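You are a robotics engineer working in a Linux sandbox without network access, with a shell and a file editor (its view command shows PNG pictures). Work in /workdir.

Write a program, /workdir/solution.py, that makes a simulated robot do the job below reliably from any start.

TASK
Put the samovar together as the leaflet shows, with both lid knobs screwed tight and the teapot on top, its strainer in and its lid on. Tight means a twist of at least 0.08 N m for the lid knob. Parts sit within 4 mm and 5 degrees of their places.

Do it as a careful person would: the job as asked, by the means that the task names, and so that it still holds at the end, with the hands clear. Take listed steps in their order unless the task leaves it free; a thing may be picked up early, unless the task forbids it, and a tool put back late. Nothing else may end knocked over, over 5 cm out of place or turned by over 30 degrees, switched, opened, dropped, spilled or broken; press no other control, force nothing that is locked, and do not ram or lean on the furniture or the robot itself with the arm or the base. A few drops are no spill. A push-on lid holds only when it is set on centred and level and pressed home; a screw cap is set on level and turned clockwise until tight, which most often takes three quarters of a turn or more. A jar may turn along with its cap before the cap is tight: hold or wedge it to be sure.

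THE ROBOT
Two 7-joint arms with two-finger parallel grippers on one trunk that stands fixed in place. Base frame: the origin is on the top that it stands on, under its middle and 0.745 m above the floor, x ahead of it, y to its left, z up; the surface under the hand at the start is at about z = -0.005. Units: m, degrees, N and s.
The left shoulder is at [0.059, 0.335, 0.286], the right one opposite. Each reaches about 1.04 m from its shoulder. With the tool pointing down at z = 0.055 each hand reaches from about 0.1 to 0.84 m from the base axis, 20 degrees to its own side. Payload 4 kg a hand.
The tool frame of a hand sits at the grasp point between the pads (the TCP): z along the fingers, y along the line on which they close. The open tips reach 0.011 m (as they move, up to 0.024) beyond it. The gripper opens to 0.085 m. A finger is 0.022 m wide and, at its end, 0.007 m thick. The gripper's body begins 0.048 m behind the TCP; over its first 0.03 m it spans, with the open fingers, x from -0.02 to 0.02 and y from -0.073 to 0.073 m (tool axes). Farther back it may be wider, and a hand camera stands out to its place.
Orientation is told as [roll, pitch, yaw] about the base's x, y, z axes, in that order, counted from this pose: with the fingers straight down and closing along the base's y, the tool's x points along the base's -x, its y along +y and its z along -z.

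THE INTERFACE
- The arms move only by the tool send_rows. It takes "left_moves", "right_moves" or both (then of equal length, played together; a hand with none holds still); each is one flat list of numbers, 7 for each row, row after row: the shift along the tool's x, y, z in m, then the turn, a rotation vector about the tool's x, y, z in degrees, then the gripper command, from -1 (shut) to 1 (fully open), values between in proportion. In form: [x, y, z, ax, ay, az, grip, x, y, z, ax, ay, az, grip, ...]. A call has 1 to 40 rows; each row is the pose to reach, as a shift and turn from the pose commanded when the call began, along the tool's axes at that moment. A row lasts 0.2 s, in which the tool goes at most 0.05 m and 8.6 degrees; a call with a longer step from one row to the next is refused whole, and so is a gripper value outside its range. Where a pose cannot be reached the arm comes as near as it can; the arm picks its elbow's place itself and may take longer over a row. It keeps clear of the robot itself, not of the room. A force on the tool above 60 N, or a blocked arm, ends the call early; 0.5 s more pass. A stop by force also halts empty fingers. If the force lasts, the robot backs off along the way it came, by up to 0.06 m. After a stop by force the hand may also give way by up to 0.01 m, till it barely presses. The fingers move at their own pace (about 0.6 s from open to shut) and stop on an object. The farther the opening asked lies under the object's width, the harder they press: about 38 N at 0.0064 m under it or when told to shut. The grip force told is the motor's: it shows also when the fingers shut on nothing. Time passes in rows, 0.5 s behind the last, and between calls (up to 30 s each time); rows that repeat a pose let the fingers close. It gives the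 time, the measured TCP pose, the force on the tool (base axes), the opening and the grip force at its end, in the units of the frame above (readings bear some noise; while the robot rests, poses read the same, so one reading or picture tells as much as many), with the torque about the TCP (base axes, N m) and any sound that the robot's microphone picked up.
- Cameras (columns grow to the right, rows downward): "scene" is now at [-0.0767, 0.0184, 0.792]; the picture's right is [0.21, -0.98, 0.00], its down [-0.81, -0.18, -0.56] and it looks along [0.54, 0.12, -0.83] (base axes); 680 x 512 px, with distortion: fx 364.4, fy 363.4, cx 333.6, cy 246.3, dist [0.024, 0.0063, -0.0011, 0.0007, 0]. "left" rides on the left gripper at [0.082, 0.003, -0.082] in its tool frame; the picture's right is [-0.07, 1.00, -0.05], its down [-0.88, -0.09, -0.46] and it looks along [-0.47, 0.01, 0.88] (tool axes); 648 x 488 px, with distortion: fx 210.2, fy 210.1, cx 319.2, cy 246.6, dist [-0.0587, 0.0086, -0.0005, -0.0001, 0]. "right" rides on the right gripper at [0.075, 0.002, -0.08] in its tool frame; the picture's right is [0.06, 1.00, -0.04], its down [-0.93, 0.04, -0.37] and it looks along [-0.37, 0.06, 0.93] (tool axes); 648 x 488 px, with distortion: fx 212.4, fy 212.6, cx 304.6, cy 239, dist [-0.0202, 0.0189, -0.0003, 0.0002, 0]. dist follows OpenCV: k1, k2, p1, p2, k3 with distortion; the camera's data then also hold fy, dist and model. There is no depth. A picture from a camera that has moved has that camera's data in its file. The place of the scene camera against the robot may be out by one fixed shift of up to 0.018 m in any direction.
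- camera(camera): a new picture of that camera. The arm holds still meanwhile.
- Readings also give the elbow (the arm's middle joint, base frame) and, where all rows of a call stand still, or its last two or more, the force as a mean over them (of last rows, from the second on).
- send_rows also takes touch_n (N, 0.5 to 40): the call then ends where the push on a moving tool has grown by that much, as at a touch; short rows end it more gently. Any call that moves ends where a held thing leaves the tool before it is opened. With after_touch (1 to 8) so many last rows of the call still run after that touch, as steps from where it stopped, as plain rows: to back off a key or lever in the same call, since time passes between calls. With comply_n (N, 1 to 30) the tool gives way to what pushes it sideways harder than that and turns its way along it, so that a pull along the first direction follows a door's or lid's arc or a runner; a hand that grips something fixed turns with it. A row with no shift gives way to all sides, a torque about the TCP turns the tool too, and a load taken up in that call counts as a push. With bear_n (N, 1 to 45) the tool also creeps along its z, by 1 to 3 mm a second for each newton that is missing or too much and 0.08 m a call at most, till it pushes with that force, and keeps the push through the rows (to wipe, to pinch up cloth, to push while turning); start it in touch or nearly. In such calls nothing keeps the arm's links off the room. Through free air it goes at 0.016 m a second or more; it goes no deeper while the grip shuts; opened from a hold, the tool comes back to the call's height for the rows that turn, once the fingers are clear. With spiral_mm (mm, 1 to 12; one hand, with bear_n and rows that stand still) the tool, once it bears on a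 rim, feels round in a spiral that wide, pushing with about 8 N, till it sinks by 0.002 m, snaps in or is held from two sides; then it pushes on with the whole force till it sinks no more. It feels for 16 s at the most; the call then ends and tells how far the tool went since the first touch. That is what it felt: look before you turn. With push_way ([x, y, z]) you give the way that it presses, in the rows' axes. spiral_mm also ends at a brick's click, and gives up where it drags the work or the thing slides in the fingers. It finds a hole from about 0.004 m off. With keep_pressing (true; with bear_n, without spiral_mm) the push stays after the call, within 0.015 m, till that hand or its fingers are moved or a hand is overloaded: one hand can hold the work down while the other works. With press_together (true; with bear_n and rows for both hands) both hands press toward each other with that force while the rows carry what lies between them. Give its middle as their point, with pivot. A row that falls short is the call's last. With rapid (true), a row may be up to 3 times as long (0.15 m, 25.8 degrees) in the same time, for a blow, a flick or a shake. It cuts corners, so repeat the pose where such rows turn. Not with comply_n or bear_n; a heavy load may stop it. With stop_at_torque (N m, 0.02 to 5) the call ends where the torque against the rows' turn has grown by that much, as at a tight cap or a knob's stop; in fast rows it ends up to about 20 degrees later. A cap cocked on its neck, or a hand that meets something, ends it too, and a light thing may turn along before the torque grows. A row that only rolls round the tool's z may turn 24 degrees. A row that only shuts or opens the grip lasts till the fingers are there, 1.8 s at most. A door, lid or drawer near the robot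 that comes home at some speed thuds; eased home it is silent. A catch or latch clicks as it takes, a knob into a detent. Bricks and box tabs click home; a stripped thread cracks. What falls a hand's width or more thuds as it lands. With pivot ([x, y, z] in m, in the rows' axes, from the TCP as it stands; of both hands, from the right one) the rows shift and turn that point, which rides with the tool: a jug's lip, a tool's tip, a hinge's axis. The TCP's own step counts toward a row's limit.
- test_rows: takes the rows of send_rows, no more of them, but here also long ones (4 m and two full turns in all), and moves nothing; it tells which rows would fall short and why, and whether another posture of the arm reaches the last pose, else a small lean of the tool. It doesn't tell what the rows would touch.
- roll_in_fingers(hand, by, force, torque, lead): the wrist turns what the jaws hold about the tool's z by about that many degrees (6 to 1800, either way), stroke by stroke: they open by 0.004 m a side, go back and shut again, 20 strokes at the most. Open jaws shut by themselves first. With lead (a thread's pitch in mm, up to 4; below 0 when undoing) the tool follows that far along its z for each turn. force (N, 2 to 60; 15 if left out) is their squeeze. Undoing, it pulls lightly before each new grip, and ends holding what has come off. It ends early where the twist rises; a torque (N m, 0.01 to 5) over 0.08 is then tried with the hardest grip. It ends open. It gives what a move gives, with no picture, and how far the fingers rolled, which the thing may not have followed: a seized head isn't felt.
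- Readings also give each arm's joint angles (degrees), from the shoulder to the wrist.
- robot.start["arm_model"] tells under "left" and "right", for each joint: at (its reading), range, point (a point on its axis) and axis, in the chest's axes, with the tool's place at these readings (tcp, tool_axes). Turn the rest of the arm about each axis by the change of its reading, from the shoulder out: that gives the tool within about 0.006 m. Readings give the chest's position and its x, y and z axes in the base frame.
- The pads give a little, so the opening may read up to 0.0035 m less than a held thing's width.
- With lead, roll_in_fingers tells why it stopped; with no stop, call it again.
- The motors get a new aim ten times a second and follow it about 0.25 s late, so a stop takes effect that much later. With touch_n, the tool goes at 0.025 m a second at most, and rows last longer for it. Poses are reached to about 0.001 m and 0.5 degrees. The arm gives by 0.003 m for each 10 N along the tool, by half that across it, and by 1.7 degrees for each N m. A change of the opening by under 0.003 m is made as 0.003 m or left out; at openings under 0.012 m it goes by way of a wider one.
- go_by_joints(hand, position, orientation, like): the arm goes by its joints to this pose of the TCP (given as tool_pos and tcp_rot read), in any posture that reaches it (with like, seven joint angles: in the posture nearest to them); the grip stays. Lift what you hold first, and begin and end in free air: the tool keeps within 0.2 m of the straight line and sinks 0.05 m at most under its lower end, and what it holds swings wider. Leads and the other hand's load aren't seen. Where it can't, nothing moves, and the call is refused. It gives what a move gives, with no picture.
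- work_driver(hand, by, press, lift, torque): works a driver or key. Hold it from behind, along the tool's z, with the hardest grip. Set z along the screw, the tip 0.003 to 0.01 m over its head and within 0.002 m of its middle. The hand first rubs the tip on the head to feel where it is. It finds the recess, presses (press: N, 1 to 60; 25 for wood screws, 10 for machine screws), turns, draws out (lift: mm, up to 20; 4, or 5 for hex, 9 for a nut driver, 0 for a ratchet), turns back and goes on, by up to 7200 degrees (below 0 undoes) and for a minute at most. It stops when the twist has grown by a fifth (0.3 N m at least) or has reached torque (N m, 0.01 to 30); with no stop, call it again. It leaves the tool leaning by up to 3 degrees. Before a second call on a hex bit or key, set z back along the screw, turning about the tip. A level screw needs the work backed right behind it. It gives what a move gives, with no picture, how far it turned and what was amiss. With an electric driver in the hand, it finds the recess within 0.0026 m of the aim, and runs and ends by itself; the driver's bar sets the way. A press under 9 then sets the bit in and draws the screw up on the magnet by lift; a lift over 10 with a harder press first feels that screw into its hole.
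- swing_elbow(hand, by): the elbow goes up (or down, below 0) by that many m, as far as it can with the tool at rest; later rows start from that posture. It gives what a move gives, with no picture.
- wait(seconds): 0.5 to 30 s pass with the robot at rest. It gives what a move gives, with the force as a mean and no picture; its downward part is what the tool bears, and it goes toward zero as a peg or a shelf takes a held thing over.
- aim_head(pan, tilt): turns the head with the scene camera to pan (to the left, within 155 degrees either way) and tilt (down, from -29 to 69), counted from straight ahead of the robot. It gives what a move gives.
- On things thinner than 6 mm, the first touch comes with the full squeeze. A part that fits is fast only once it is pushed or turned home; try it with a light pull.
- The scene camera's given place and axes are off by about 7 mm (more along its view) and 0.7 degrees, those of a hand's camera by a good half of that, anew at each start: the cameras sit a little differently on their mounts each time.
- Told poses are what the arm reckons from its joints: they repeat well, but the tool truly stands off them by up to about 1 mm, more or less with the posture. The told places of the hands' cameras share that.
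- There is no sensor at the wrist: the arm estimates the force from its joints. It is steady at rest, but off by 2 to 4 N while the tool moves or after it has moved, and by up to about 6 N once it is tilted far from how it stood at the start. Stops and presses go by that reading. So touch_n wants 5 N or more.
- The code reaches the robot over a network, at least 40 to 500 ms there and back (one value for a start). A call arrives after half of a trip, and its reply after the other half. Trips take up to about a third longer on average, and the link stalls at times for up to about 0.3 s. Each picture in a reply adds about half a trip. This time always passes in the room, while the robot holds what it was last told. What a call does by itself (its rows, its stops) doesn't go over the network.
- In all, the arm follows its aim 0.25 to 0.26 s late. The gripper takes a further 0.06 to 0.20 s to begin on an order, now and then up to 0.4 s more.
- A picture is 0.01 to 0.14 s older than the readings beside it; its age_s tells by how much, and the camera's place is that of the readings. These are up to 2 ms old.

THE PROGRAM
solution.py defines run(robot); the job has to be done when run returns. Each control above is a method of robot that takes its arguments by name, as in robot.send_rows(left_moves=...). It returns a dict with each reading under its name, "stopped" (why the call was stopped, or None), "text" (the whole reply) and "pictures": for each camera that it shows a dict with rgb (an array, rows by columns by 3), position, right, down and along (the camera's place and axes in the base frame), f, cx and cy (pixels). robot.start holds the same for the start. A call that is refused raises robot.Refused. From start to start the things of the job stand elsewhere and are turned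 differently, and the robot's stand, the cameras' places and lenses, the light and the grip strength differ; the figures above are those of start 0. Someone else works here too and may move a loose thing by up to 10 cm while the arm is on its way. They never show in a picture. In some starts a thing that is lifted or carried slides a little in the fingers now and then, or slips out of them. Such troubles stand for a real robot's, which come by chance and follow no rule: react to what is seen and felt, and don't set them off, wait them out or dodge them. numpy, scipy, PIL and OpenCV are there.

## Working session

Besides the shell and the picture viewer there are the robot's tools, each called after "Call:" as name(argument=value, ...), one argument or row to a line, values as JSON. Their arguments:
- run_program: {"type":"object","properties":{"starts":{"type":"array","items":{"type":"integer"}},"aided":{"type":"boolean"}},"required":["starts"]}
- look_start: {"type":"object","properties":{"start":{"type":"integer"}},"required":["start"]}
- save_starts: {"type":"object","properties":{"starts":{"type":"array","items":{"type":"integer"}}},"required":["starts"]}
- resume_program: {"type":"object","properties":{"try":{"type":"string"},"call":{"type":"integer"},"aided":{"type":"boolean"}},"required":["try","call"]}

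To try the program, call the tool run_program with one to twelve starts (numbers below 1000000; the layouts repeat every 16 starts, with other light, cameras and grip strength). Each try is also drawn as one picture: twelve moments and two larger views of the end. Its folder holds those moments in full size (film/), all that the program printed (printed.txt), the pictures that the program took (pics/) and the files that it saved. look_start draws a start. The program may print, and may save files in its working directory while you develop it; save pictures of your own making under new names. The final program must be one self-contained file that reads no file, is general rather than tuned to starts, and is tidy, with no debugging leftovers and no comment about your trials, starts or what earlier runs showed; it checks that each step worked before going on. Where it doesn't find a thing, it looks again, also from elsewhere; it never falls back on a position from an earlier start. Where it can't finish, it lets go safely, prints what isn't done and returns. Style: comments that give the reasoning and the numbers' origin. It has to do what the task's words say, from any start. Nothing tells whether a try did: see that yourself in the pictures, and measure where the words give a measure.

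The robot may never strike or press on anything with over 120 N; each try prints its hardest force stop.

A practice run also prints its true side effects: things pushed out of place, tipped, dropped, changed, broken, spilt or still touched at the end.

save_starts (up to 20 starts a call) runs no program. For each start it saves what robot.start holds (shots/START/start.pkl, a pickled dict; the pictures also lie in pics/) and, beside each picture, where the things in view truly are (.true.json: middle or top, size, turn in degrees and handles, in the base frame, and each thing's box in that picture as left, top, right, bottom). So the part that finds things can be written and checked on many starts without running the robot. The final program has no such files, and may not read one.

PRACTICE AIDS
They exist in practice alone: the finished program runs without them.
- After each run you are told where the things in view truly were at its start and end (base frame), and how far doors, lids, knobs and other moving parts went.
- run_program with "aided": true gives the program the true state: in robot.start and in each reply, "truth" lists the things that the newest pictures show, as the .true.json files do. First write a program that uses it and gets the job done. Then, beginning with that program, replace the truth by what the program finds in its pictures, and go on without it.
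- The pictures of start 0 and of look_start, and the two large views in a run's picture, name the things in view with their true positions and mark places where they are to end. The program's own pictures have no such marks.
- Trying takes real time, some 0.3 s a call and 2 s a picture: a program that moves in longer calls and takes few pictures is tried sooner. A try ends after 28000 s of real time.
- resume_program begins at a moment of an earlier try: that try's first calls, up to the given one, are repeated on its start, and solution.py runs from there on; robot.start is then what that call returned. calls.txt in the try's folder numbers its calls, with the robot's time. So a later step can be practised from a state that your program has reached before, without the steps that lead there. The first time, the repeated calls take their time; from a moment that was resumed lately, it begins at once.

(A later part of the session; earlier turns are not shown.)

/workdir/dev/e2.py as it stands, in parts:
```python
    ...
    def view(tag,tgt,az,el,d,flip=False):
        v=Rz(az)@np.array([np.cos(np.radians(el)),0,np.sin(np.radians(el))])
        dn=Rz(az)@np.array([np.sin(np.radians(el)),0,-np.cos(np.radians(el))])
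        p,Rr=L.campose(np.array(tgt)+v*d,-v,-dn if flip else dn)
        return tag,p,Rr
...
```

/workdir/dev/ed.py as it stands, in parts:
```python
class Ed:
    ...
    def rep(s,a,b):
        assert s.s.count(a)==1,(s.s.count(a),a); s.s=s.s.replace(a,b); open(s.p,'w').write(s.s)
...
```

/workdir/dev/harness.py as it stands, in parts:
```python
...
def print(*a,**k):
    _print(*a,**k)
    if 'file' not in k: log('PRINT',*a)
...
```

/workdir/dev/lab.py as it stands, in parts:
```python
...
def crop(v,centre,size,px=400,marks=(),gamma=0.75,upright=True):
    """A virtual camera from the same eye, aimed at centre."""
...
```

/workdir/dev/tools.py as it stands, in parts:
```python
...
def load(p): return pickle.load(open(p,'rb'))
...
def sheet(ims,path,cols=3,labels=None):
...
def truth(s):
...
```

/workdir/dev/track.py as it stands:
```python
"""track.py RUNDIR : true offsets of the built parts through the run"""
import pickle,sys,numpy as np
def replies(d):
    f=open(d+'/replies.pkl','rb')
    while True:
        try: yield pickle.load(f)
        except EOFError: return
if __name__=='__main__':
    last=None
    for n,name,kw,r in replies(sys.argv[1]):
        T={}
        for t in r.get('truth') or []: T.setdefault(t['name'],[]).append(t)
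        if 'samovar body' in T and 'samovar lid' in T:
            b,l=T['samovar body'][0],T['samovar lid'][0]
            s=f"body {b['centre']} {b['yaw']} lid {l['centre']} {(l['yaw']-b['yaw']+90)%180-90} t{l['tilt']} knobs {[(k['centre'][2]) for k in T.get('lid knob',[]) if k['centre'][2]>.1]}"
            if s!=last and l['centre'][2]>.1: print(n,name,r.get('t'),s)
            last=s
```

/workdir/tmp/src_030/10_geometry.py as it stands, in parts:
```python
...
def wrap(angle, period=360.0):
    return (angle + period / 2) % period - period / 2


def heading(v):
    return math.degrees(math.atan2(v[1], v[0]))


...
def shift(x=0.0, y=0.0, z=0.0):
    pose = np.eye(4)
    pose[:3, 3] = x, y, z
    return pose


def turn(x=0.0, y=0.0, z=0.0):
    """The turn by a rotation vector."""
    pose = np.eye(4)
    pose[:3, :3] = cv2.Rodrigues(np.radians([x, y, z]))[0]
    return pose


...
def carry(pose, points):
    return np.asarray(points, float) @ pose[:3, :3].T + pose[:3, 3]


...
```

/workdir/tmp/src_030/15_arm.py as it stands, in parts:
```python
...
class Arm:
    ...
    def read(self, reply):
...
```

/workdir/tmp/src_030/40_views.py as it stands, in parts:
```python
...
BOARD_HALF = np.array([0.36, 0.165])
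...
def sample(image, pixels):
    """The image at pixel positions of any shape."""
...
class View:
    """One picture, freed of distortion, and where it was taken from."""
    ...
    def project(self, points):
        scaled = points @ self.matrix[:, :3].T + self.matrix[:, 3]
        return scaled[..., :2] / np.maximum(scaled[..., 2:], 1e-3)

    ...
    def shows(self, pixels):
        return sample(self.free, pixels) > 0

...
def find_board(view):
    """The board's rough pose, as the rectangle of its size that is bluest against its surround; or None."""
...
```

Call:
run_program(
  starts=[301,302,303,304,305,306,307,308,309,310,311,312],
)

```text
start 301: the program ran to its end; ended at 850 s after 419 calls; force stops 0; side effects: none; picture: runs/030_start301/film.png
truly, at the start (base frame, m): tap handle middle [0.647, 0.037, 0.038], turned 71.0 degrees; samovar lid middle [0.588, -0.155, 0.024], turned 146.0 degrees; samovar crown middle [0.338, 0.276, 0.031], turned 81.0 degrees; dotted teapot middle [0.171, 0.115, 0.042], turned 126.0 degrees; tea strainer middle [0.497, 0.146, 0.026], turned -88.0 degrees; teapot lid middle [0.252, 0.344, 0.021], turned -141.0 degrees; lid knob middle [0.683, -0.012, 0.018], turned -118.0 degrees; lid knob middle [0.756, -0.123, 0.018], turned -166.0 degrees; samovar body middle [0.423, 0.003, 0.086], turned 139.0 degrees; blue board middle [0.439, 0.021, 0.002], turned 139.0 degrees; wooden block middle [0.429, 0.17, 0.016], turned -131.0 degrees; samovar leaflet middle [0.492, -0.416, 0.13], turned 140.0 degrees
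truly, at the end (base frame, m): tap handle middle [0.48, 0.068, 0.11], turned 140.0 degrees; samovar lid middle [0.399, -0.023, 0.177], turned 138.0 degrees; samovar crown middle [0.4, -0.022, 0.194], turned 20.0 degrees; dotted teapot middle [0.4, -0.021, 0.239], turned 138.0 degrees; tea strainer middle [0.4, -0.021, 0.265], turned -101.0 degrees; teapot lid middle [0.4, -0.021, 0.292], turned -178.0 degrees; lid knob middle [0.446, -0.064, 0.184], turned 61.0 degrees; lid knob middle [0.353, 0.019, 0.184], turned -147.0 degrees; gherkin middle [0.058, -0.569, 0.165], turned -91.0 degrees; gherkin middle [0.042, -0.544, 0.166], turned -51.0 degrees; open gherkin jar middle [0.038, -0.565, 0.176], turned -131.0 degrees; gherkin middle [0.033, -0.585, 0.163], turned -131.0 degrees; samovar leaflet middle [0.492, -0.416, 0.13], turned 140.0 degrees; gherkin middle [0.017, -0.56, 0.168], turned -11.0 degrees
The samovar is put together.

start 302: the program ran to its end; ended at 1018 s after 475 calls; force stops 0; side effects: none; picture: runs/030_start302/film.png
truly, at the start (base frame, m): tap handle middle [0.588, 0.079, 0.035], turned -134.0 degrees; samovar lid middle [0.547, -0.178, 0.021], turned 95.0 degrees; samovar crown middle [0.252, 0.196, 0.028], turned 56.0 degrees; dotted teapot middle [0.161, 0.109, 0.039], turned -47.0 degrees; tea strainer middle [0.738, -0.11, 0.022], turned -179.0 degrees; teapot lid middle [0.19, 0.314, 0.017], turned -145.0 degrees; lid knob middle [0.472, 0.167, 0.015], turned 4.0 degrees; lid knob middle [0.555, 0.103, 0.015], turned -164.0 degrees; wooden block middle [0.405, 0.185, 0.013], turned -131.0 degrees; samovar body middle [0.399, 0.019, 0.083], turned 139.0 degrees; samovar leaflet middle [0.461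, -0.414, 0.127], turned 147.0 degrees; blue board middle [0.415, 0.037, -0.002], turned 139.0 degrees
truly, at the end (base frame, m): tap handle middle [0.456, 0.083, 0.107], turned -40.0 degrees; samovar lid middle [0.377, -0.009, 0.174], turned 139.0 degrees; samovar crown middle [0.378, -0.009, 0.191], turned -14.0 degrees; dotted teapot middle [0.377, -0.01, 0.236], turned 140.0 degrees; tea strainer middle [0.378, -0.01, 0.261], turned -148.0 degrees; teapot lid middle [0.377, -0.01, 0.288], turned -156.0 degrees; lid knob middle [0.33, 0.031, 0.181], turned -32.0 degrees; lid knob middle [0.424, -0.05, 0.181], turned 62.0 degrees; gherkin middle [0.037, -0.556, 0.161], turned -91.0 degrees; samovar leaflet middle [0.461, -0.414, 0.127], turned 147.0 degrees; open gherkin jar middle [0.017, -0.551, 0.173], turned -131.0 degrees; gherkin middle [0.021, -0.531, 0.163], turned -51.0 degrees; gherkin middle [0.013, -0.572, 0.16], turned -131.0 degrees; gherkin middle [-0.003, -0.547, 0.164], turned -11.0 degrees
Trouble: the lid knob is not where it was.
Trouble: the right arm stopped: stopped in row 4 (right hand): the held thing left the tool; the commanded pose is now the measured one.
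The samovar is put together.

start 303: the program ran to its end; ended at 1038 s after 440 calls; force stops 0; side effects: none; picture: runs/030_start303/film.png
truly, at the start (base frame, m): tap handle middle [0.528, 0.117, 0.03], turned -104.0 degrees; samovar lid middle [0.56, -0.231, 0.025], turned 162.0 degrees; samovar crown middle [0.357, 0.192, 0.032], turned -108.0 degrees; dotted teapot middle [0.147, 0.063, 0.043], turned 113.0 degrees; tea strainer middle [0.722, -0.101, 0.026], turned -73.0 degrees; teapot lid middle [0.242, 0.277, 0.021], turned -30.0 degrees; lid knob middle [0.63, -0.069, 0.019], turned -136.0 degrees; lid knob middle [0.575, 0.049, 0.019], turned -127.0 degrees; samovar body middle [0.414, -0.052, 0.087], turned 140.0 degrees; wooden block middle [0.417, 0.115, 0.017], turned -130.0 degrees; blue board middle [0.429, -0.033, 0.002], turned 140.0 degrees; samovar leaflet middle [0.455, -0.44, 0.13], turned 137.0 degrees
truly, at the end (base frame, m): tap handle middle [0.469, 0.013, 0.111], turned 140.0 degrees; samovar lid middle [0.39, -0.08, 0.178], turned 137.0 degrees; samovar crown middle [0.391, -0.08, 0.195], turned -172.0 degrees; dotted teapot middle [0.391, -0.08, 0.24], turned 140.0 degrees; tea strainer middle [0.391, -0.08, 0.265], turned -57.0 degrees; teapot lid middle [0.392, -0.081, 0.292], turned -70.0 degrees; lid knob middle [0.344, -0.038, 0.185], turned -97.0 degrees; lid knob middle [0.436, -0.122, 0.185], turned 29.0 degrees; gherkin middle [0.056, -0.629, 0.165], turned -90.0 degrees; samovar leaflet middle [0.455, -0.44, 0.13], turned 137.0 degrees; gherkin middle [0.04, -0.604, 0.167], turned -50.0 degrees; open gherkin jar middle [0.036, -0.625, 0.177], turned -130.0 degrees; gherkin middle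 [0.032, -0.645, 0.164], turned -130.0 degrees; gherkin middle [0.016, -0.621, 0.168], turned -10.0 degrees
Trouble: no hand can take the tap handle where it lies.
Trouble: no hand can take the tap handle where it lies.
Trouble: the tap handle is not where it was.
The samovar is put together.

start 304: the program ran to its end; ended at 1110 s after 510 calls; force stops 0; side effects: none; picture: runs/030_start304/film.png
truly, at the start (base frame, m): tap handle middle [0.54, 0.147, 0.036], turned -46.0 degrees; samovar lid middle [0.594, -0.205, 0.022], turned -84.0 degrees; samovar crown middle [0.356, 0.2, 0.029], turned 123.0 degrees; dotted teapot middle [0.191, 0.15, 0.04], turned -58.0 degrees; tea strainer middle [0.752, -0.142, 0.023], turned -84.0 degrees; teapot lid middle [0.172, 0.331, 0.009], turned 66.0 degrees; lid knob middle [0.678, -0.006, 0.016], turned 121.0 degrees; lid knob middle [0.722, -0.064, 0.016], turned -151.0 degrees; samovar body middle [0.432, -0.006, 0.084], turned 138.0 degrees; blue board middle [0.448, 0.012, -0.001], turned 138.0 degrees; wooden block middle [0.44, 0.16, 0.014], turned -132.0 degrees
truly, at the end (base frame, m): tap handle middle [0.489, 0.058, 0.108], turned -42.0 degrees; samovar lid middle [0.408, -0.032, 0.175], turned -44.0 degrees; samovar crown middle [0.409, -0.032, 0.192], turned 100.0 degrees; dotted teapot middle [0.409, -0.031, 0.237], turned 138.0 degrees; tea strainer middle [0.409, -0.031, 0.262], turned -52.0 degrees; teapot lid middle [0.41, -0.031, 0.289], turned -143.0 degrees; lid knob middle [0.453, -0.074, 0.182], turned -98.0 degrees; lid knob middle [0.363, 0.011, 0.182], turned 6.0 degrees; gherkin middle [0.111, -0.59, 0.162], turned -77.0 degrees; open gherkin jar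 middle [0.09, -0.591, 0.174], turned -117.0 degrees; gherkin middle [0.09, -0.57, 0.164], turned -37.0 degrees; samovar leaflet middle [0.47, -0.428, 0.128], turned 136.0 degrees; gherkin middle [0.033, -0.588, 0.156], turned -132.0 degrees; gherkin middle [0.018, -0.563, 0.16], turned -12.0 degrees
Trouble: the right arm stopped: stopped in row 4 (right hand): the held thing left the tool; the commanded pose is now the measured one.
Trouble: the right arm stopped: stopped in row 4 (right hand): the held thing left the tool; the commanded pose is now the measured one.
Trouble: the right arm stopped: stopped in row 5 (right hand): the held thing left the tool; the commanded pose is now the measured one.
The samovar is put together.

start 305: the program ran to its end; ended at 816 s after 405 calls; force stops 0; side effects: none; picture: runs/030_start305/film.png
truly, at the start (base frame, m): tap handle middle [0.472, 0.164, 0.037], turned 127.0 degrees; samovar lid middle [0.673, -0.271, 0.023], turned 28.0 degrees; samovar crown middle [0.364, 0.186, 0.03], turned 39.0 degrees; dotted teapot middle [0.157, 0.07, 0.041], turned -39.0 degrees; tea strainer middle [0.793, -0.129, 0.024], turned -155.0 degrees; teapot lid middle [0.193, 0.224, 0.019], turned -59.0 degrees; lid knob middle [0.6, 0.012, 0.017], turned 59.0 degrees; lid knob middle [0.519, 0.113, 0.017], turned 87.0 degrees; samovar body middle [0.43, -0.04, 0.085], turned 140.0 degrees; wooden block middle [0.431, 0.126, 0.015], turned -130.0 degrees; blue board middle [0.445, -0.022, 0.0], turned 140.0 degrees
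truly, at the end (base frame, m): tap handle middle [0.485, 0.026, 0.109], turned 140.0 degrees; samovar lid middle [0.408, -0.067, 0.176], turned 140.0 degrees; samovar crown middle [0.409, -0.067, 0.193], turned -40.0 degrees; dotted teapot middle [0.409, -0.066, 0.238], turned 141.0 degrees; tea strainer middle [0.409, -0.066, 0.263], turned -138.0 degrees; teapot lid middle [0.41, -0.067, 0.29], turned -82.0 degrees; lid knob middle [0.455, -0.107, 0.183], turned -155.0 degrees; lid knob middle [0.361, -0.027, 0.183], turned -141.0 degrees; gherkin middle [0.082, -0.623, 0.163], turned -90.0 degrees; samovar leaflet middle [0.41, -0.475, 0.128], turned 147.0 degrees; gherkin middle [0.065, -0.599, 0.165], turned -50.0 degrees; open gherkin jar middle [0.062, -0.619, 0.175], turned -130.0 degrees; gherkin middle [0.058, -0.64, 0.162], turned -130.0 degrees; gherkin middle [0.041, -0.615, 0.166], turned -10.0 degrees
The samovar is put together.

start 306: the program ran to its end; ended at 897 s after 427 calls; force stops 0; side effects: none; picture: runs/030_start306/film.png
truly, at the start (base frame, m): tap handle middle [0.516, 0.159, 0.032], turned -39.0 degrees; samovar lid middle [0.53, -0.218, 0.018], turned -35.0 degrees; samovar crown middle [0.34, 0.215, 0.025], turned 107.0 degrees; dotted teapot middle [0.175, 0.123, 0.036], turned -60.0 degrees; tea strainer middle [0.719, -0.163, 0.019], turned 169.0 degrees; teapot lid middle [0.299, 0.402, 0.011], turned 174.0 degrees; lid knob middle [0.604, 0.087, 0.006], turned 74.0 degrees; lid knob middle [0.633, 0.027, 0.012], turned 8.0 degrees; samovar body middle [0.407, 0.017, 0.08], turned 129.0 degrees; wooden block middle [0.442, 0.18, 0.01], turned -141.0 degrees; blue board middle [0.426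, 0.032, -0.005], turned 129.0 degrees; samovar leaflet middle [0.377, -0.399, 0.123], turned 127.0 degrees
truly, at the end (base frame, m): tap handle middle [0.474, 0.07, 0.104], turned -51.0 degrees; samovar lid middle [0.38, -0.005, 0.171], turned -54.0 degrees; samovar crown middle [0.38, -0.004, 0.188], turned 121.0 degrees; dotted teapot middle [0.38, -0.002, 0.233], turned 129.0 degrees; tea strainer middle [0.38, -0.003, 0.258], turned -163.0 degrees; teapot lid middle [0.38, -0.002, 0.285], turned 123.0 degrees; lid knob middle [0.343, 0.045, 0.178], turned -86.0 degrees; lid knob middle [0.416, -0.055, 0.178], turned 82.0 degrees; samovar leaflet middle [0.377, -0.399, 0.123], turned 127.0 degrees
Trouble: the lid knob is not where it was.
The samovar is put together.

start 307: the program ran to its end; ended at 1148 s after 509 calls; force stops 0; side effects: none; picture: runs/030_start307/film.png
truly, at the start (base frame, m): tap handle middle [0.553, 0.068, 0.032], turned 119.0 degrees; samovar lid middle [0.657, -0.214, 0.018], turned -42.0 degrees; samovar crown middle [0.324, 0.173, 0.025], turned 128.0 degrees; dotted teapot middle [0.235, 0.049, 0.036], turned 121.0 degrees; tea strainer middle [0.573, -0.126, 0.02], turned -147.0 degrees; teapot lid middle [0.141, 0.271, 0.006], turned -133.0 degrees; lid knob middle [0.692, 0.001, 0.013], turned -144.0 degrees; lid knob middle [0.791, -0.116, 0.013], turned 132.0 degrees; samovar body middle [0.437, -0.033, 0.08], turned 141.0 degrees; wooden block middle [0.436, 0.133, 0.01], turned -129.0 degrees; samovar leaflet middle [0.446, -0.411, 0.124], turned 134.0 degrees; blue board middle [0.452, -0.014, -0.004], turned 141.0 degrees
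truly, at the end (base frame, m): tap handle middle [0.491, 0.033, 0.104], turned 141.0 degrees; samovar lid middle [0.414, -0.06, 0.171], turned -39.0 degrees; samovar crown middle [0.414, -0.061, 0.188], turned 73.0 degrees; dotted teapot middle [0.414, -0.06, 0.233], turned 141.0 degrees; tea strainer middle [0.414, -0.059, 0.259], turned -27.0 degrees; teapot lid middle [0.413, -0.059, 0.286], turned -174.0 degrees; lid knob middle [0.462, -0.099, 0.179], turned 62.0 degrees; lid knob middle [0.366, -0.022, 0.179], turned 15.0 degrees; gherkin middle [0.114, -0.587, 0.16], turned -109.0 degrees; gherkin middle [0.101, -0.614, 0.159], turned -149.0 degrees; open gherkin jar middle [0.094, -0.594, 0.171], turned 171.0 degrees; gherkin middle [0.087, -0.575, 0.162], turned -69.0 degrees; gherkin middle [0.075, -0.601, 0.157], turned 171.0 degrees; samovar leaflet middle [0.446, -0.411, 0.124], turned 134.0 degrees
Trouble: the right arm stopped: stopped in row 18 (right hand): the held thing left the tool; the commanded pose is now the measured one.
Trouble: the lid knob is not where it was.
Trouble: the right arm stopped: stopped in row 20 (right hand): the held thing left the tool; the commanded pose is now the measured one.
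The samovar is put together.

start 308: the program ran to its end; ended at 1197 s after 475 calls; force stops 0; side effects: none; picture: runs/030_start308/film.png
truly, at the start (base frame, m): tap handle middle [0.575, 0.045, 0.032], turned -48.0 degrees; samovar lid middle [0.567, -0.243, 0.018], turned -20.0 degrees; samovar crown middle [0.388, 0.23, 0.025], turned -110.0 degrees; dotted teapot middle [0.19, 0.118, 0.036], turned -40.0 degrees; tea strainer middle [0.299, 0.311, 0.02], turned -148.0 degrees; teapot lid middle [0.646, -0.064, 0.015], turned 11.0 degrees; lid knob middle [0.55, 0.073, 0.013], turned -120.0 degrees; lid knob middle [0.736, -0.207, 0.013], turned 127.0 degrees; samovar body middle [0.428, -0.025, 0.08], turned 132.0 degrees; blue board middle [0.446, -0.009, -0.004], turned 132.0 degrees; wooden block middle [0.455, 0.14, 0.01], turned -138.0 degrees; samovar leaflet middle [0.391, -0.419, 0.124], turned 127.0 degrees
truly, at the end (base frame, m): tap handle middle [0.492, 0.033, 0.104], turned -48.0 degrees; samovar lid middle [0.402, -0.048, 0.171], turned -50.0 degrees; samovar crown middle [0.402, -0.049, 0.188], turned 176.0 degrees; dotted teapot middle [0.404, -0.048, 0.233], turned 132.0 degrees; tea strainer middle [0.404, -0.048, 0.259], turned -175.0 degrees; teapot lid middle [0.404, -0.049, 0.286], turned 23.0 degrees; lid knob middle [0.443, -0.096, 0.179], turned 41.0 degrees; lid knob middle [0.362, -0.001, 0.179], turned -170.0 degrees; samovar leaflet middle [0.391, -0.419, 0.124], turned 127.0 degrees; gherkin middle [-0.004, -0.548, 0.159], turned -98.0 degrees
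Trouble: the right arm has no free way to [ 0.01 -0.12  0.32].
Looking again: the pictures do not agree on the board's grid.
Trouble: the right arm has no free way to [0.26 0.07 0.34].
Trouble: the right arm has no free way to [0.46 0.04 0.32].
Trouble: the right arm has no free way to [0.43 0.13 0.34].
Looking again: a hand's camera got too few views of the board.
Looking again: the pictures do not agree on the board's grid.
Trouble: the crown is not where it was.
The samovar is put together.

start 309: the program ran to its end; ended at 781 s after 386 calls; force stops 0; side effects: none; picture: runs/030_start309/film.png
truly, at the start (base frame, m): tap handle middle [0.462, 0.138, 0.036], turned -128.0 degrees; samovar lid middle [0.585, -0.199, 0.022], turned -98.0 degrees; samovar crown middle [0.335, 0.208, 0.029], turned -56.0 degrees; dotted teapot middle [0.197, 0.084, 0.04], turned -172.0 degrees; tea strainer middle [0.141, 0.149, 0.023], turned -112.0 degrees; teapot lid middle [0.757, -0.122, 0.018], turned -110.0 degrees; lid knob middle [0.56, 0.055, 0.016], turned 35.0 degrees; lid knob middle [0.544, 0.152, 0.007], turned 68.0 degrees; samovar body middle [0.415, -0.034, 0.084], turned 137.0 degrees; blue board middle [0.432, -0.017, -0.001], turned 137.0 degrees; wooden block middle [0.426, 0.132, 0.014], turned -133.0 degrees; samovar leaflet middle [0.396, -0.471, 0.127], turned 120.0 degrees
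truly, at the end (base frame, m): tap handle middle [0.474, 0.029, 0.108], turned 137.0 degrees; samovar lid middle [0.391, -0.061, 0.175], turned -42.0 degrees; samovar crown middle [0.391, -0.062, 0.192], turned -137.0 degrees; dotted teapot middle [0.391, -0.061, 0.237], turned 137.0 degrees; tea strainer middle [0.391, -0.061, 0.262], turned -130.0 degrees; teapot lid middle [0.391, -0.061, 0.289], turned -101.0 degrees; lid knob middle [0.345, -0.019, 0.182], turned -26.0 degrees; lid knob middle [0.437, -0.103, 0.182], turned -76.0 degrees; samovar leaflet middle [0.396, -0.471, 0.127], turned 120.0 degrees; gherkin middle [0.036, -0.597, 0.162], turned -93.0 degrees; gherkin middle [0.021, -0.572, 0.164], turned -53.0 degrees; open gherkin jar middle [0.016, -0.592, 0.174], turned -133.0 degrees; gherkin middle [0.011, -0.612, 0.161], turned -133.0 degrees; gherkin middle [-0.004, -0.587, 0.165], turned -13.0 degrees
The samovar is put together.

start 310: the program ran to its end; ended at 737 s after 365 calls; force stops 0; side effects: none; picture: runs/030_start310/film.png
truly, at the start (base frame, m): tap handle middle [0.61, 0.011, 0.033], turned 154.0 degrees; samovar lid middle [0.654, -0.284, 0.019], turned 50.0 degrees; samovar crown middle [0.343, 0.234, 0.026], turned -176.0 degrees; dotted teapot middle [0.228, 0.092, 0.037], turned -34.0 degrees; tea strainer middle [0.77, -0.107, 0.02], turned 22.0 degrees; teapot lid middle [0.152, 0.208, 0.015], turned 9.0 degrees; lid knob middle [0.605, -0.064, 0.013], turned -127.0 degrees; lid knob middle [0.558, -0.157, 0.013], turned -122.0 degrees; samovar body middle [0.424, -0.026, 0.081], turned 137.0 degrees; blue board middle [0.44, -0.008, -0.004], turned 137.0 degrees; samovar leaflet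 middle [0.428, -0.45, 0.124], turned 148.0 degrees; wooden block middle [0.435, 0.14, 0.011], turned -133.0 degrees
truly, at the end (base frame, m): tap handle middle [0.482, 0.037, 0.105], turned 137.0 degrees; samovar lid middle [0.4, -0.052, 0.172], turned 135.0 degrees; samovar crown middle [0.401, -0.052, 0.189], turned 118.0 degrees; dotted teapot middle [0.401, -0.051, 0.234], turned 137.0 degrees; tea strainer middle [0.401, -0.052, 0.259], turned 32.0 degrees; teapot lid middle [0.4, -0.052, 0.286], turned 58.0 degrees; lid knob middle [0.356, -0.008, 0.179], turned 60.0 degrees; lid knob middle [0.444, -0.096, 0.179], turned 89.0 degrees; samovar leaflet middle [0.428, -0.45, 0.124], turned 148.0 degrees; gherkin middle [0.025, -0.587, 0.161], turned -101.0 degrees; gherkin middle [0.016, -0.615, 0.159], turned -141.0 degrees; open gherkin jar middle [0.007, -0.597, 0.171], turned 179.0 degrees; gherkin middle [-0.003, -0.578, 0.162], turned -61.0 degrees; gherkin middle [-0.012, -0.606, 0.158], turned 179.0 degrees
The samovar is put together.

start 311: the program ran to its end; ended at 874 s after 447 calls; force stops 0; side effects: none; picture: runs/030_start311/film.png
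truly, at the start (base frame, m): tap handle middle [0.45, 0.318, 0.038], turned -154.0 degrees; samovar lid middle [0.764, 0.062, 0.024], turned 70.0 degrees; samovar crown middle [0.325, 0.238, 0.031], turned -115.0 degrees; dotted teapot middle [0.247, 0.113, 0.042], turned -178.0 degrees; tea strainer middle [0.196, 0.308, 0.025], turned 76.0 degrees; teapot lid middle [0.856, 0.256, 0.02], turned 41.0 degrees; lid knob middle [0.643, 0.259, 0.018], turned -152.0 degrees; lid knob middle [0.787, 0.28, 0.018], turned -129.0 degrees; samovar body middle [0.51, 0.133, 0.086], turned 175.0 degrees; blue board middle [0.512, 0.157, 0.001], turned 175.0 degrees; wooden block middle [0.417, 0.271, 0.016], turned -95.0 degrees
truly, at the end (base frame, m): tap handle middle [0.518, 0.219, 0.11], turned 175.0 degrees; samovar lid middle [0.508, 0.097, 0.177], turned -7.0 degrees; samovar crown middle [0.507, 0.097, 0.194], turned -155.0 degrees; dotted teapot middle [0.506, 0.096, 0.239], turned 175.0 degrees; tea strainer middle [0.506, 0.096, 0.264], turned -126.0 degrees; teapot lid middle [0.507, 0.096, 0.291], turned 9.0 degrees; lid knob middle [0.569, 0.089, 0.184], turned 58.0 degrees; lid knob middle [0.446, 0.104, 0.184], turned 80.0 degrees; gherkin middle [0.518, -0.561, 0.167], turned 25.0 degrees; tin lid middle [0.467, -0.667, 0.121], turned -95.0 degrees; gherkin middle [0.529, -0.533, 0.166], turned -15.0 degrees; open gherkin jar middle [0.537, -0.552, 0.176], turned -95.0 degrees; gherkin middle [0.545, -0.571, 0.163], turned -95.0 degrees; gherkin middle [0.556, -0.544, 0.164], turned -55.0 degrees
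Trouble: the lid knob is not where it was.
The samovar is put together.

start 312: the program ran to its end; ended at 2962 s after 1147 calls; force stops 0; side effects: samovar strainer on the floor; picture: runs/030_start312/film.png
truly, at the start (base frame, m): tap handle middle [0.249, 0.358, 0.023], turned 147.0 degrees; samovar lid middle [0.754, 0.089, 0.018], turned -35.0 degrees; samovar crown middle [0.28, 0.244, 0.025], turned 151.0 degrees; dotted teapot middle [0.276, 0.077, 0.036], turned -114.0 degrees; tea strainer middle [0.855, 0.303, 0.019], turned -130.0 degrees; teapot lid middle [0.122, 0.2, 0.005], turned -116.0 degrees; lid knob middle [0.478, 0.298, 0.012], turned 144.0 degrees; lid knob middle [0.536, 0.315, 0.012], turned -150.0 degrees; samovar body middle [0.519, 0.145, 0.08], turned 177.0 degrees; blue board middle [0.52, 0.169, -0.005], turned 177.0 degrees; wooden block middle [0.421, 0.28, 0.01], turned -93.0 degrees
truly, at the end (base frame, m): tap handle middle [0.523, 0.231, 0.104], turned 177.0 degrees; samovar lid middle [0.516, 0.11, 0.171], turned -4.0 degrees; samovar crown middle [0.516, 0.11, 0.188], turned 111.0 degrees; dotted teapot middle [0.515, 0.11, 0.233], turned 177.0 degrees; teapot lid middle [0.122, 0.2, 0.005], turned -116.0 degrees; lid knob middle [0.578, 0.106, 0.178], turned 73.0 degrees; lid knob middle [0.454, 0.115, 0.178], turned 4.0 degrees; gherkin middle [0.546, -0.548, 0.161], turned 27.0 degrees; tin lid middle [0.498, -0.656, 0.115], turned -93.0 degrees; gherkin middle [0.556, -0.521, 0.16], turned -13.0 degrees; open gherkin jar middle [0.564, -0.539, 0.17], turned -93.0 degrees; gherkin middle [0.573, -0.558, 0.157], turned -93.0 degrees; gherkin middle [0.583, -0.531, 0.158], turned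 -53.0 degrees
Trouble: the left arm stopped: stopped in row 7 (left hand): the held thing left the tool; the commanded pose is now the measured one.
Trouble: the left arm stopped: stopped in row 4 (left hand): the held thing left the tool; the commanded pose is now the measured one.
Trouble: the strainer is not where it was.
Trouble: the strainer is not where it was.
Trouble: the strainer is not where it was.
Trouble: the strainer is not where it was.
Trouble: the strainer is not where it was.
Trouble: the strainer is not where it was.
Trouble: the strainer is not where it was.
Trouble: the strainer is not where it was.
Trouble: the strainer is not where it was.
Trouble: the strainer was not found.
Trouble: the strainer is not where it was.
Trouble: the strainer is not where it was.
Trouble: the strainer is not where it was.
Trouble: the strainer is not where it was.
Trouble: the strainer is not where it was.
Trouble: the strainer could not be put in its place.
Not done: strainer, teapot lid.
```

```bash
cd /workdir && ls runs/030_start308/ runs/030_start308/pics | head -30; ls runs/030_start308/pics | grep scene | tr '\n' ' '; cat runs/030_start308/pics/$(ls runs/030_start308/pics | grep json | sed -n 5p) | head -c 900; cat dev/tools.py | head -40
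```

```text
runs/030_start308/:
calls.txt
film
film.png
pics
printed.txt
solution.py

runs/030_start308/pics:
000_left.json
000_left.png
000_right.json
000_right.png
000_scene.json
000_scene.png
010_scene.json
010_scene.png
015_left.json
015_left.png
018_left.json
018_left.png
025_left.json
025_left.png
028_left.json
028_left.png
034_right.json
034_right.png
037_right.json
037_right.png
041_right.json
000_scene.json 000_scene.png 010_scene.json 010_scene.png 044_scene.json 044_scene.png 046_scene.json 046_scene.png 070_scene.json 070_scene.png 072_scene.json 072_scene.png 096_scene.json 096_scene.png 098_scene.json 098_scene.png 130_scene.json 130_scene.png 418_scene.json 418_scene.png {"position": [-0.0342, 0.1616, 0.4357], "right": [-0.8934, 0.4488, -0.0198], "down": [0.4486, 0.8892, -0.0898], "along": [-0.0226, -0.0891, -0.9957], "f": 207.3, "cx": 327.5, "cy": 243.6, "fy": 207.2, "dist": [-0.043, 0.0223, 0.0004, -0.0011, 0], "model": "radial", "age_s": 0.043}import pickle,numpy as np,cv2,glob
from base import *
def load(p): return pickle.load(open(p,'rb'))
def camR(c): return np.array([c['right'],c['down'],c['along']])
def proj(c,P):
    q=(np.asarray(P,float)-c['position'])@camR(c).T
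    x=q[...,0]/q[...,2]; y=q[...,1]/q[...,2]; k1,k2,p1,p2,k3=c['dist']; r=x*x+y*y
    s=1+k1*r+k2*r*r+k3*r**3
    return np.stack([c['f']*(x*s+2*p1*x*y+p2*(r+2*x*x))+c['cx'], c['fy']*(y*s+p1*(r+2*y*y)+2*p2*x*y)+c['cy']],-1)
def plane(c,o,ex,ey,w,h,res):
    u=(np.arange(int(w/res))+.5)*res-w/2; v=(np.arange(int(h/res))+.5)*res-h/2
    P=np.array(o)+u[None,:,None]*np.array(ex)+v[:,None,None]*np.array(ey)
    m=proj(c,P).astype(np.float32)
    return cv2.remap(np.ascontiguousarray(c['rgb'][:,:,::-1]),m[...,0],m[...,1],cv2.INTER_CUBIC)
def sheet(ims,path,cols=3,labels=None):
    h=max(i.shape[0] for i in ims); w=max(i.shape[1] for i in ims)
    rows=(len(ims)+cols-1)//cols; S=np.zeros((rows*h,cols*w,3),np.uint8)
    for k,i in enumerate(ims):
        if i.ndim==2: i=cv2.cvtColor(i,cv2.COLOR_GRAY2BGR)
        i=np.ascontiguousarray(i).copy()
        if labels: cv2.putText(i,str(labels[k]),(4,14),0,0.45,(0,255,255),1)
        S[k//cols*h:k//cols*h+i.shape[0],k%cols*w:k%cols*w+i.shape[1]]=i
    cv2.imwrite(path,S)
def sideview(c,ctr,w,h,res,grid=0.01):
    d=np.array(ctr)-c['position']; d[2]=0; d=unit(d); ex=np.cross(d,[0,0,1.])
    im=plane(c,ctr,ex,[0,0,-1],w,h,res); return ticks(im,res,grid)
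def ticks(im,res,grid=0.01):
    H,W=im.shape[:2]; s=grid/res
    for i in range(-30,31):
        for j in range(-30,31):
            x,y=int(W/2+i*s),int(H/2+j*s)
            if 0<=x<W and 0<=y<H: cv2.circle(im,(x,y),2 if i==j==0 else 1,(0,255,0),-1)
    return im
import json
def truth(s):
    th={}
    for c in ['scene','left','right']:
        for t in json.load(open(f'/workdir/shots/{s}/pics/000_{c}.true.json'))['things']:
            th[(t['name'],tuple(t['centre']))]=t
    d={}
```

```bash
cd /workdir && export OMP_NUM_THREADS=1 OPENBLAS_NUM_THREADS=1 && cat >> dev/cases.py <<'E'
import json
def pic_view(f,mount=np.eye(4)):
    """A view from a try's own pics folder; a hand's pose is worked out from the camera's."""
    c=json.load(open(f[:-4]+'.json')); c['rgb']=cv2.imread(f)[:,:,::-1]; n=f[:-4].split('_')[-1]
    return View(n,c,mount)
E
cat > tmp/b308.py <<'E'
exec(open('/workdir/dev/lab.py').read()); exec(open('/workdir/dev/cases.py').read())
ims=[]
for n in ('010','046','072','098'):
    v=pic_view(f'runs/030_start308/pics/{n}_scene.png'); B=find_board(v); print(B[:3,3],heading(B[:,0]))
    im=np.ascontiguousarray(v.rgb.astype(np.uint8)[:,:,::-1])
    cv2.polylines(im,[v.project(carry(B,[[x*.36,y*.165,0] for x,y in((1,1),(1,-1),(-1,-1),(-1,1))])).astype(np.int32)],True,(0,255,0)); ims.append(im)
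sheet(ims,'tmp/x.png',2)
E
python3 tmp/b308.py
```

```text
[0.1954 0.1262 0.    ] 2.0
[0.2358 0.1091 0.    ] 18.0
[0.2215 0.1644 0.    ] 164.0
[ 0.4488 -0.0141  0.    ] 130.0
```

View /workdir/tmp/x.png

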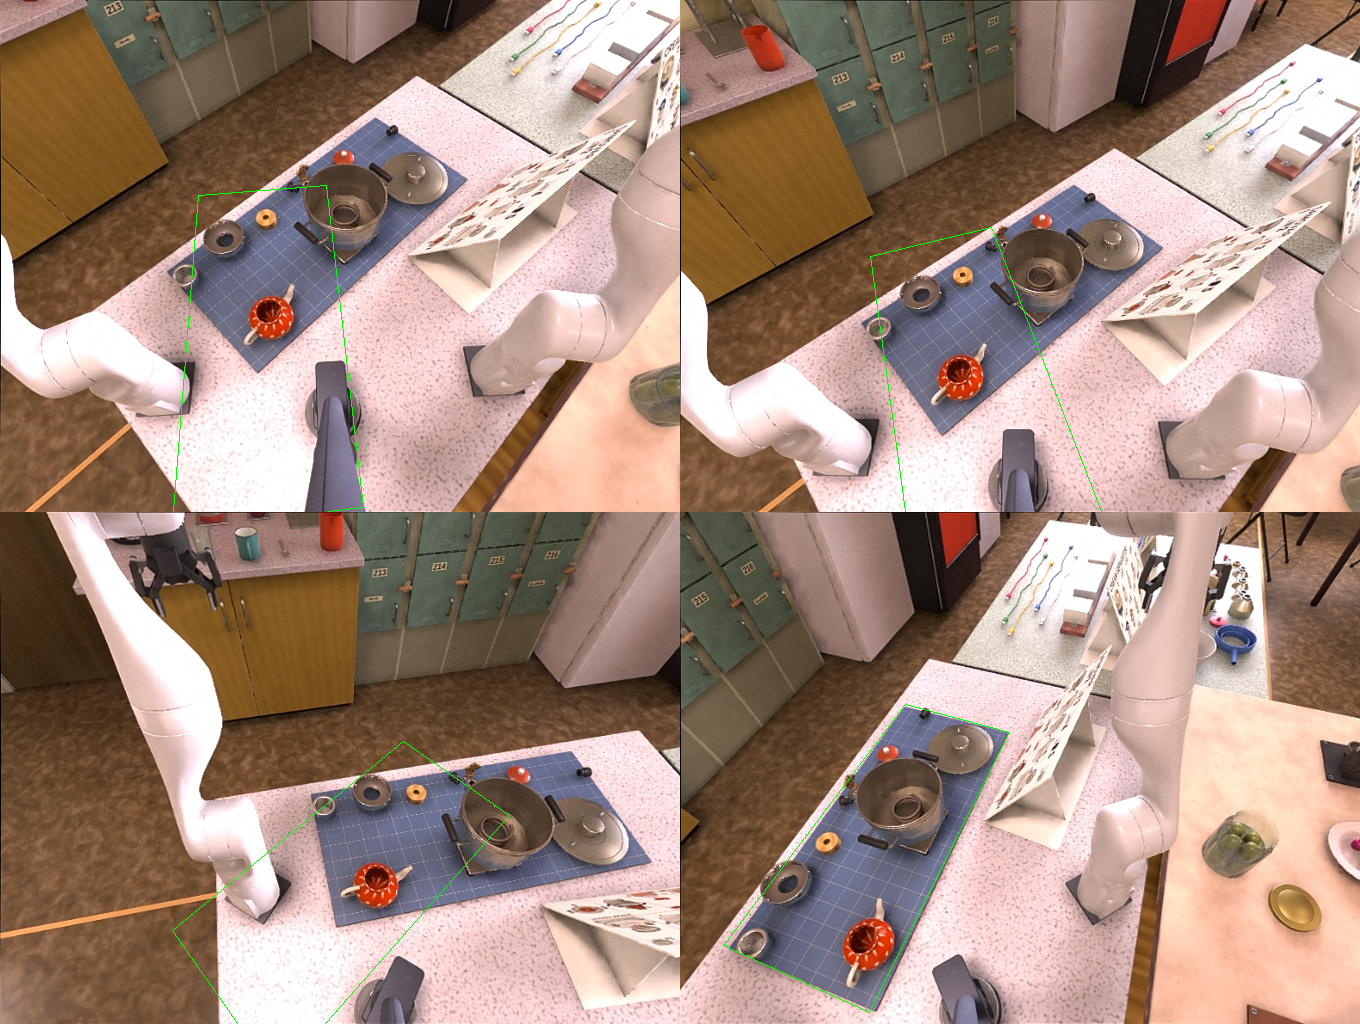

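```bash
cd /workdir && export OMP_NUM_THREADS=1 OPENBLAS_NUM_THREADS=1 && cat > dev/boardbench.py <<'E'
exec(open('/workdir/dev/lab.py').read()); exec(open('/workdir/dev/cases.py').read())
TRUE={k:truth(k)['blue board'][0] for k in range(16)}
def margins(view,k):
    T=TRUE[k%16]; cell=0.01; out=[]
    ticks=np.arange(-0.9,0.9,cell); plane=np.stack([*np.meshgrid(ticks,ticks),np.zeros((len(ticks),len(ticks)))],-1)
    res=collections.defaultdict(lambda:[-1,-1])
    for yaw in range(0,180,3):
        frame=shift(0.45)@turn(z=yaw); P=carry(frame,plane); pixels=view.project(P); seen=view.shows(pixels)
        raw=sample(view.logs[...,2]-view.logs[...,0],pixels); near=seen&(np.linalg.norm(P,axis=-1)<0.3)
        d=np.linalg.norm(P[...,:2]-T['centre'][:2],axis=-1); dy=abs(wrap(yaw-T['yaw'],180))
        tb=np.median(raw[near]); top=np.percentile(raw[seen&(np.linalg.norm(P,axis=-1)<0.8)],96)
        for name,blue in dict(old=np.clip(raw-np.median(raw[seen]),0,.6)/.6,table=np.clip(raw-tb,0,.4)/.4,rel=np.clip((raw-tb)/(top-tb),0,1)).items():
            blue=np.float32(blue*seen); sums=[]
            for margin in (0,0.03):
                size=tuple(int(n)|1 for n in 2*(BOARD_HALF+margin)/cell)
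                sums.append((cv2.boxFilter(blue,-1,size,normalize=False,borderType=cv2.BORDER_CONSTANT),np.prod(size)))
            (i,ic),(w,wc)=sums; c=i/ic-(w-i)/(wc-ic)
            if dy<4: res[name][0]=max(res[name][0],c[d<0.03].max())
            res[name][1]=max(res[name][1],c[(d>0.07)|(dy>12)].max())
    return top-tb,{k:np.round(v,2).tolist() for k,v in res.items()}
if __name__=='__main__':
    files={}
    for d in sorted(glob.glob('runs/*_start*')):
        f=[x for x in sorted(glob.glob(d+'/pics/*_scene.png')) if 4<int(os.path.basename(x).split('_')[0])<14]
        if f: files[int(d.split('start')[1])]=f[0]
    R={}
    for k,f in files.items(): R[k]=margins(pic_view(f),k)
    print(len(R),'top-table',np.percentile([r[0] for r in R.values()],[0,5,50,100]))
    for name in ('old','table','rel'):
        A=sorted((round(r[1][name][1]/r[1][name][0],2),k) for k,r in R.items())
        print(name,'least true',min(r[1][name][0] for r in R.values()),'worst ratios',A[-6:],'median',A[len(A)//2])
E
python3 dev/boardbench.py
```

```text
92 top-table [0.293  0.3272 0.3954 0.5219]
old least true 0.22 worst ratios [(0.87, 311), (0.88, 260), (0.92, 263), (0.92, 276), (0.95, 247), (1.13, 308)] median (0.75, 306)
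table least true 0.35 worst ratios [(0.83, 217), (0.84, 305), (0.85, 246), (0.86, 247), (0.86, 311), (0.87, 276)] median (0.74, 258)
rel least true 0.42 worst ratios [(0.83, 217), (0.84, 305), (0.85, 246), (0.86, 311), (0.88, 247), (0.88, 276)] median (0.74, 274)
```

```bash
cd /workdir && diff -r src tmp/src_030 && cmp solution.py tmp/final_030.py && echo same; grep -n "def find_board" -A22 src/40_views.py; ls runs | tail -3
```

```text
same
101:def find_board(view):
102-    """The board's rough pose, as the rectangle of its size that is bluest against its surround; or None."""
103-    cell, best = 0.005, (0.15, None)  # the board is some 0.4 bluer than the table; things on it halve that
104-    ticks = np.arange(-0.9, 0.9, cell)
105-    plane = np.stack([*np.meshgrid(ticks, ticks), np.zeros((len(ticks), len(ticks)))], -1)
106-    for yaw in range(0, 180, 2):
107-        frame = shift(0.45) @ turn(z=yaw)
108-        pixels = view.project(carry(frame, plane))
109-        seen = view.shows(pixels).astype(np.float32)
110-        blue = sample(view.logs[..., 2] - view.logs[..., 0], pixels)
111-        blue = np.clip(blue - np.median(blue[seen > 0]), 0, 0.6) * seen
112-        sums = []
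113-        for margin in (0, 0.03):
114-            size = tuple(int(n) | 1 for n in 2 * (BOARD_HALF + margin) / cell)
115-            sums.append((cv2.boxFilter(blue, -1, size, normalize=False, borderType=cv2.BORDER_CONSTANT), np.prod(size)))
116-        (inner, inner_count), (whole, whole_count) = sums
117-        contrast = inner / inner_count - (whole - inner) / (whole_count - inner_count)
118-        if contrast.max() > best[0]:
119-            best = contrast.max(), frame @ shift(*plane.reshape(-1, 3)[contrast.argmax()])
120-    return best[1]
121-
122-
123-def board_marks(view, board, lines, reach, outline):
030_start310
030_start311
030_start312
```

```bash
cd /workdir && export OMP_NUM_THREADS=1 OPENBLAS_NUM_THREADS=1 && cat > tmp/e9.py <<'E'
import sys; sys.path.insert(0,'dev')
from ed import Ed
e=Ed('src/40_views.py')
e.rep('''    cell, best = 0.005, (0.15, None)  # the board is some 0.4 bluer than the table; things on it halve that
''','''    cell, best = 0.005, (0.07, None)  # the board is some 0.4 bluer than the table; things on it halve that
''')
e.rep('''        pixels = view.project(carry(frame, plane))
        seen = view.shows(pixels).astype(np.float32)
        blue = sample(view.logs[..., 2] - view.logs[..., 0], pixels)
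        blue = np.clip(blue - np.median(blue[seen > 0]), 0, 0.6) * seen
''','''        places = carry(frame, plane)
        pixels = view.project(places)
        seen, blue = view.shows(pixels), sample(view.logs[..., 2] - view.logs[..., 0], pixels)
        table = blue[seen & (np.linalg.norm(places, axis=2) < 0.3)]  # the robot stands on it
        if not table.size:
            return None
        blue = np.clip(blue - np.median(table), 0, 0.4) * seen
''')
E
python3 tmp/e9.py; cat > tmp/bb.py <<'E'
exec(open('/workdir/dev/lab.py').read()); exec(open('/workdir/dev/cases.py').read())
TRUE={k:truth(k)['blue board'][0] for k in range(16)}
files=[(308,f'runs/030_start308/pics/{n}_scene.png') for n in ('046','072','098')]+[(int(f.split('/')[1]),f) for f in glob.glob('shots/*/pics/000_scene.png')]
one={}
for d in sorted(glob.glob('runs/*_start*')):
    f=[x for x in sorted(glob.glob(d+'/pics/*_scene.png')) if 4<int(os.path.basename(x).split('_')[0])<14]
    if f: one[int(d.split('start')[1])]=f[0]
E=[]
for k,f in files+list(one.items()):
    B=find_board(pic_view(f)); T=TRUE[k%16]
    E.append((999,0,f) if B is None else (round(1000*math.dist(B[:2,3],T['centre'][:2])),round(wrap(heading(B[:,0])-T['yaw'],180)),f))
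print(len(E)); print(*sorted(E)[-8:],sep='\n'); print(sorted(abs(e[1]) for e in E)[-5:],E[:3])
E
python3 tmp/bb.py; grep -n "" runs/030_start312/calls.txt | sed -n '1,3p'; ls runs/030_start312/pics | grep scene.png | tr '\n' ' '
```

```text
131
(25, 0, 'shots/32/pics/000_scene.png')
(26, 0, 'runs/016_start4/pics/005_scene.png')
(26, 0, 'shots/25/pics/000_scene.png')
(26, 0, 'shots/4/pics/000_scene.png')
(27, 1, 'runs/022_start213/pics/011_scene.png')
(32, 0, 'runs/027_start276/pics/005_scene.png')
(32, 1, 'runs/024_start247/pics/005_scene.png')
(34, -1, 'runs/030_start301/pics/007_scene.png')
[1, 2, 2, 2, 2] [(12, -2, 'runs/030_start308/pics/046_scene.png'), (17, 0, 'runs/030_start308/pics/072_scene.png'), (6, -2, 'runs/030_start308/pics/098_scene.png')]
1:1 4.3 s send_rows
2:2 9.7 s send_rows
3:3 12.3 s send_rows
000_scene.png 005_scene.png 040_scene.png 1026_scene.png 1073_scene.png 1122_scene.png 1162_scene.png 1207_scene.png 174_scene.png 517_scene.png 560_scene.png 598_scene.png 647_scene.png 688_scene.png 737_scene.png 781_scene.png 826_scene.png 876_scene.png 917_scene.png 967_scene.png 983_scene.png 
```

```bash
cd /workdir && export OMP_NUM_THREADS=1 OPENBLAS_NUM_THREADS=1 && ls runs/030_start312/pics | grep png | awk -F_ '$1>=495 && $1<=565' | tr '\n' ' '; cat > tmp/b312.py <<'E'
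exec(open('/workdir/dev/lab.py').read()); exec(open('/workdir/dev/cases.py').read())
F=[f for f in sorted(glob.glob('runs/030_start312/pics/*.png')) if 495<=int(os.path.basename(f).split('_')[0])<=562]
F=F[-20:]
sheet([crop(pic_view(f),np.array([0.82,0.28,0.0]),0.35,256) for f in F],'tmp/x.png',5,[os.path.basename(f) for f in F])
E
python3 tmp/b312.py
```

```text
495_left.png 497_left.png 503_left.png 508_left.png 513_left.png 516_left.png 517_scene.png 519_left.png 521_left.png 523_left.png 525_left.png 527_left.png 532_left.png 535_left.png 537_left.png 539_left.png 541_left.png 546_right.png 550_right.png 554_right.png 556_right.png 558_right.png 560_scene.png 562_left.png 564_left.png 
```

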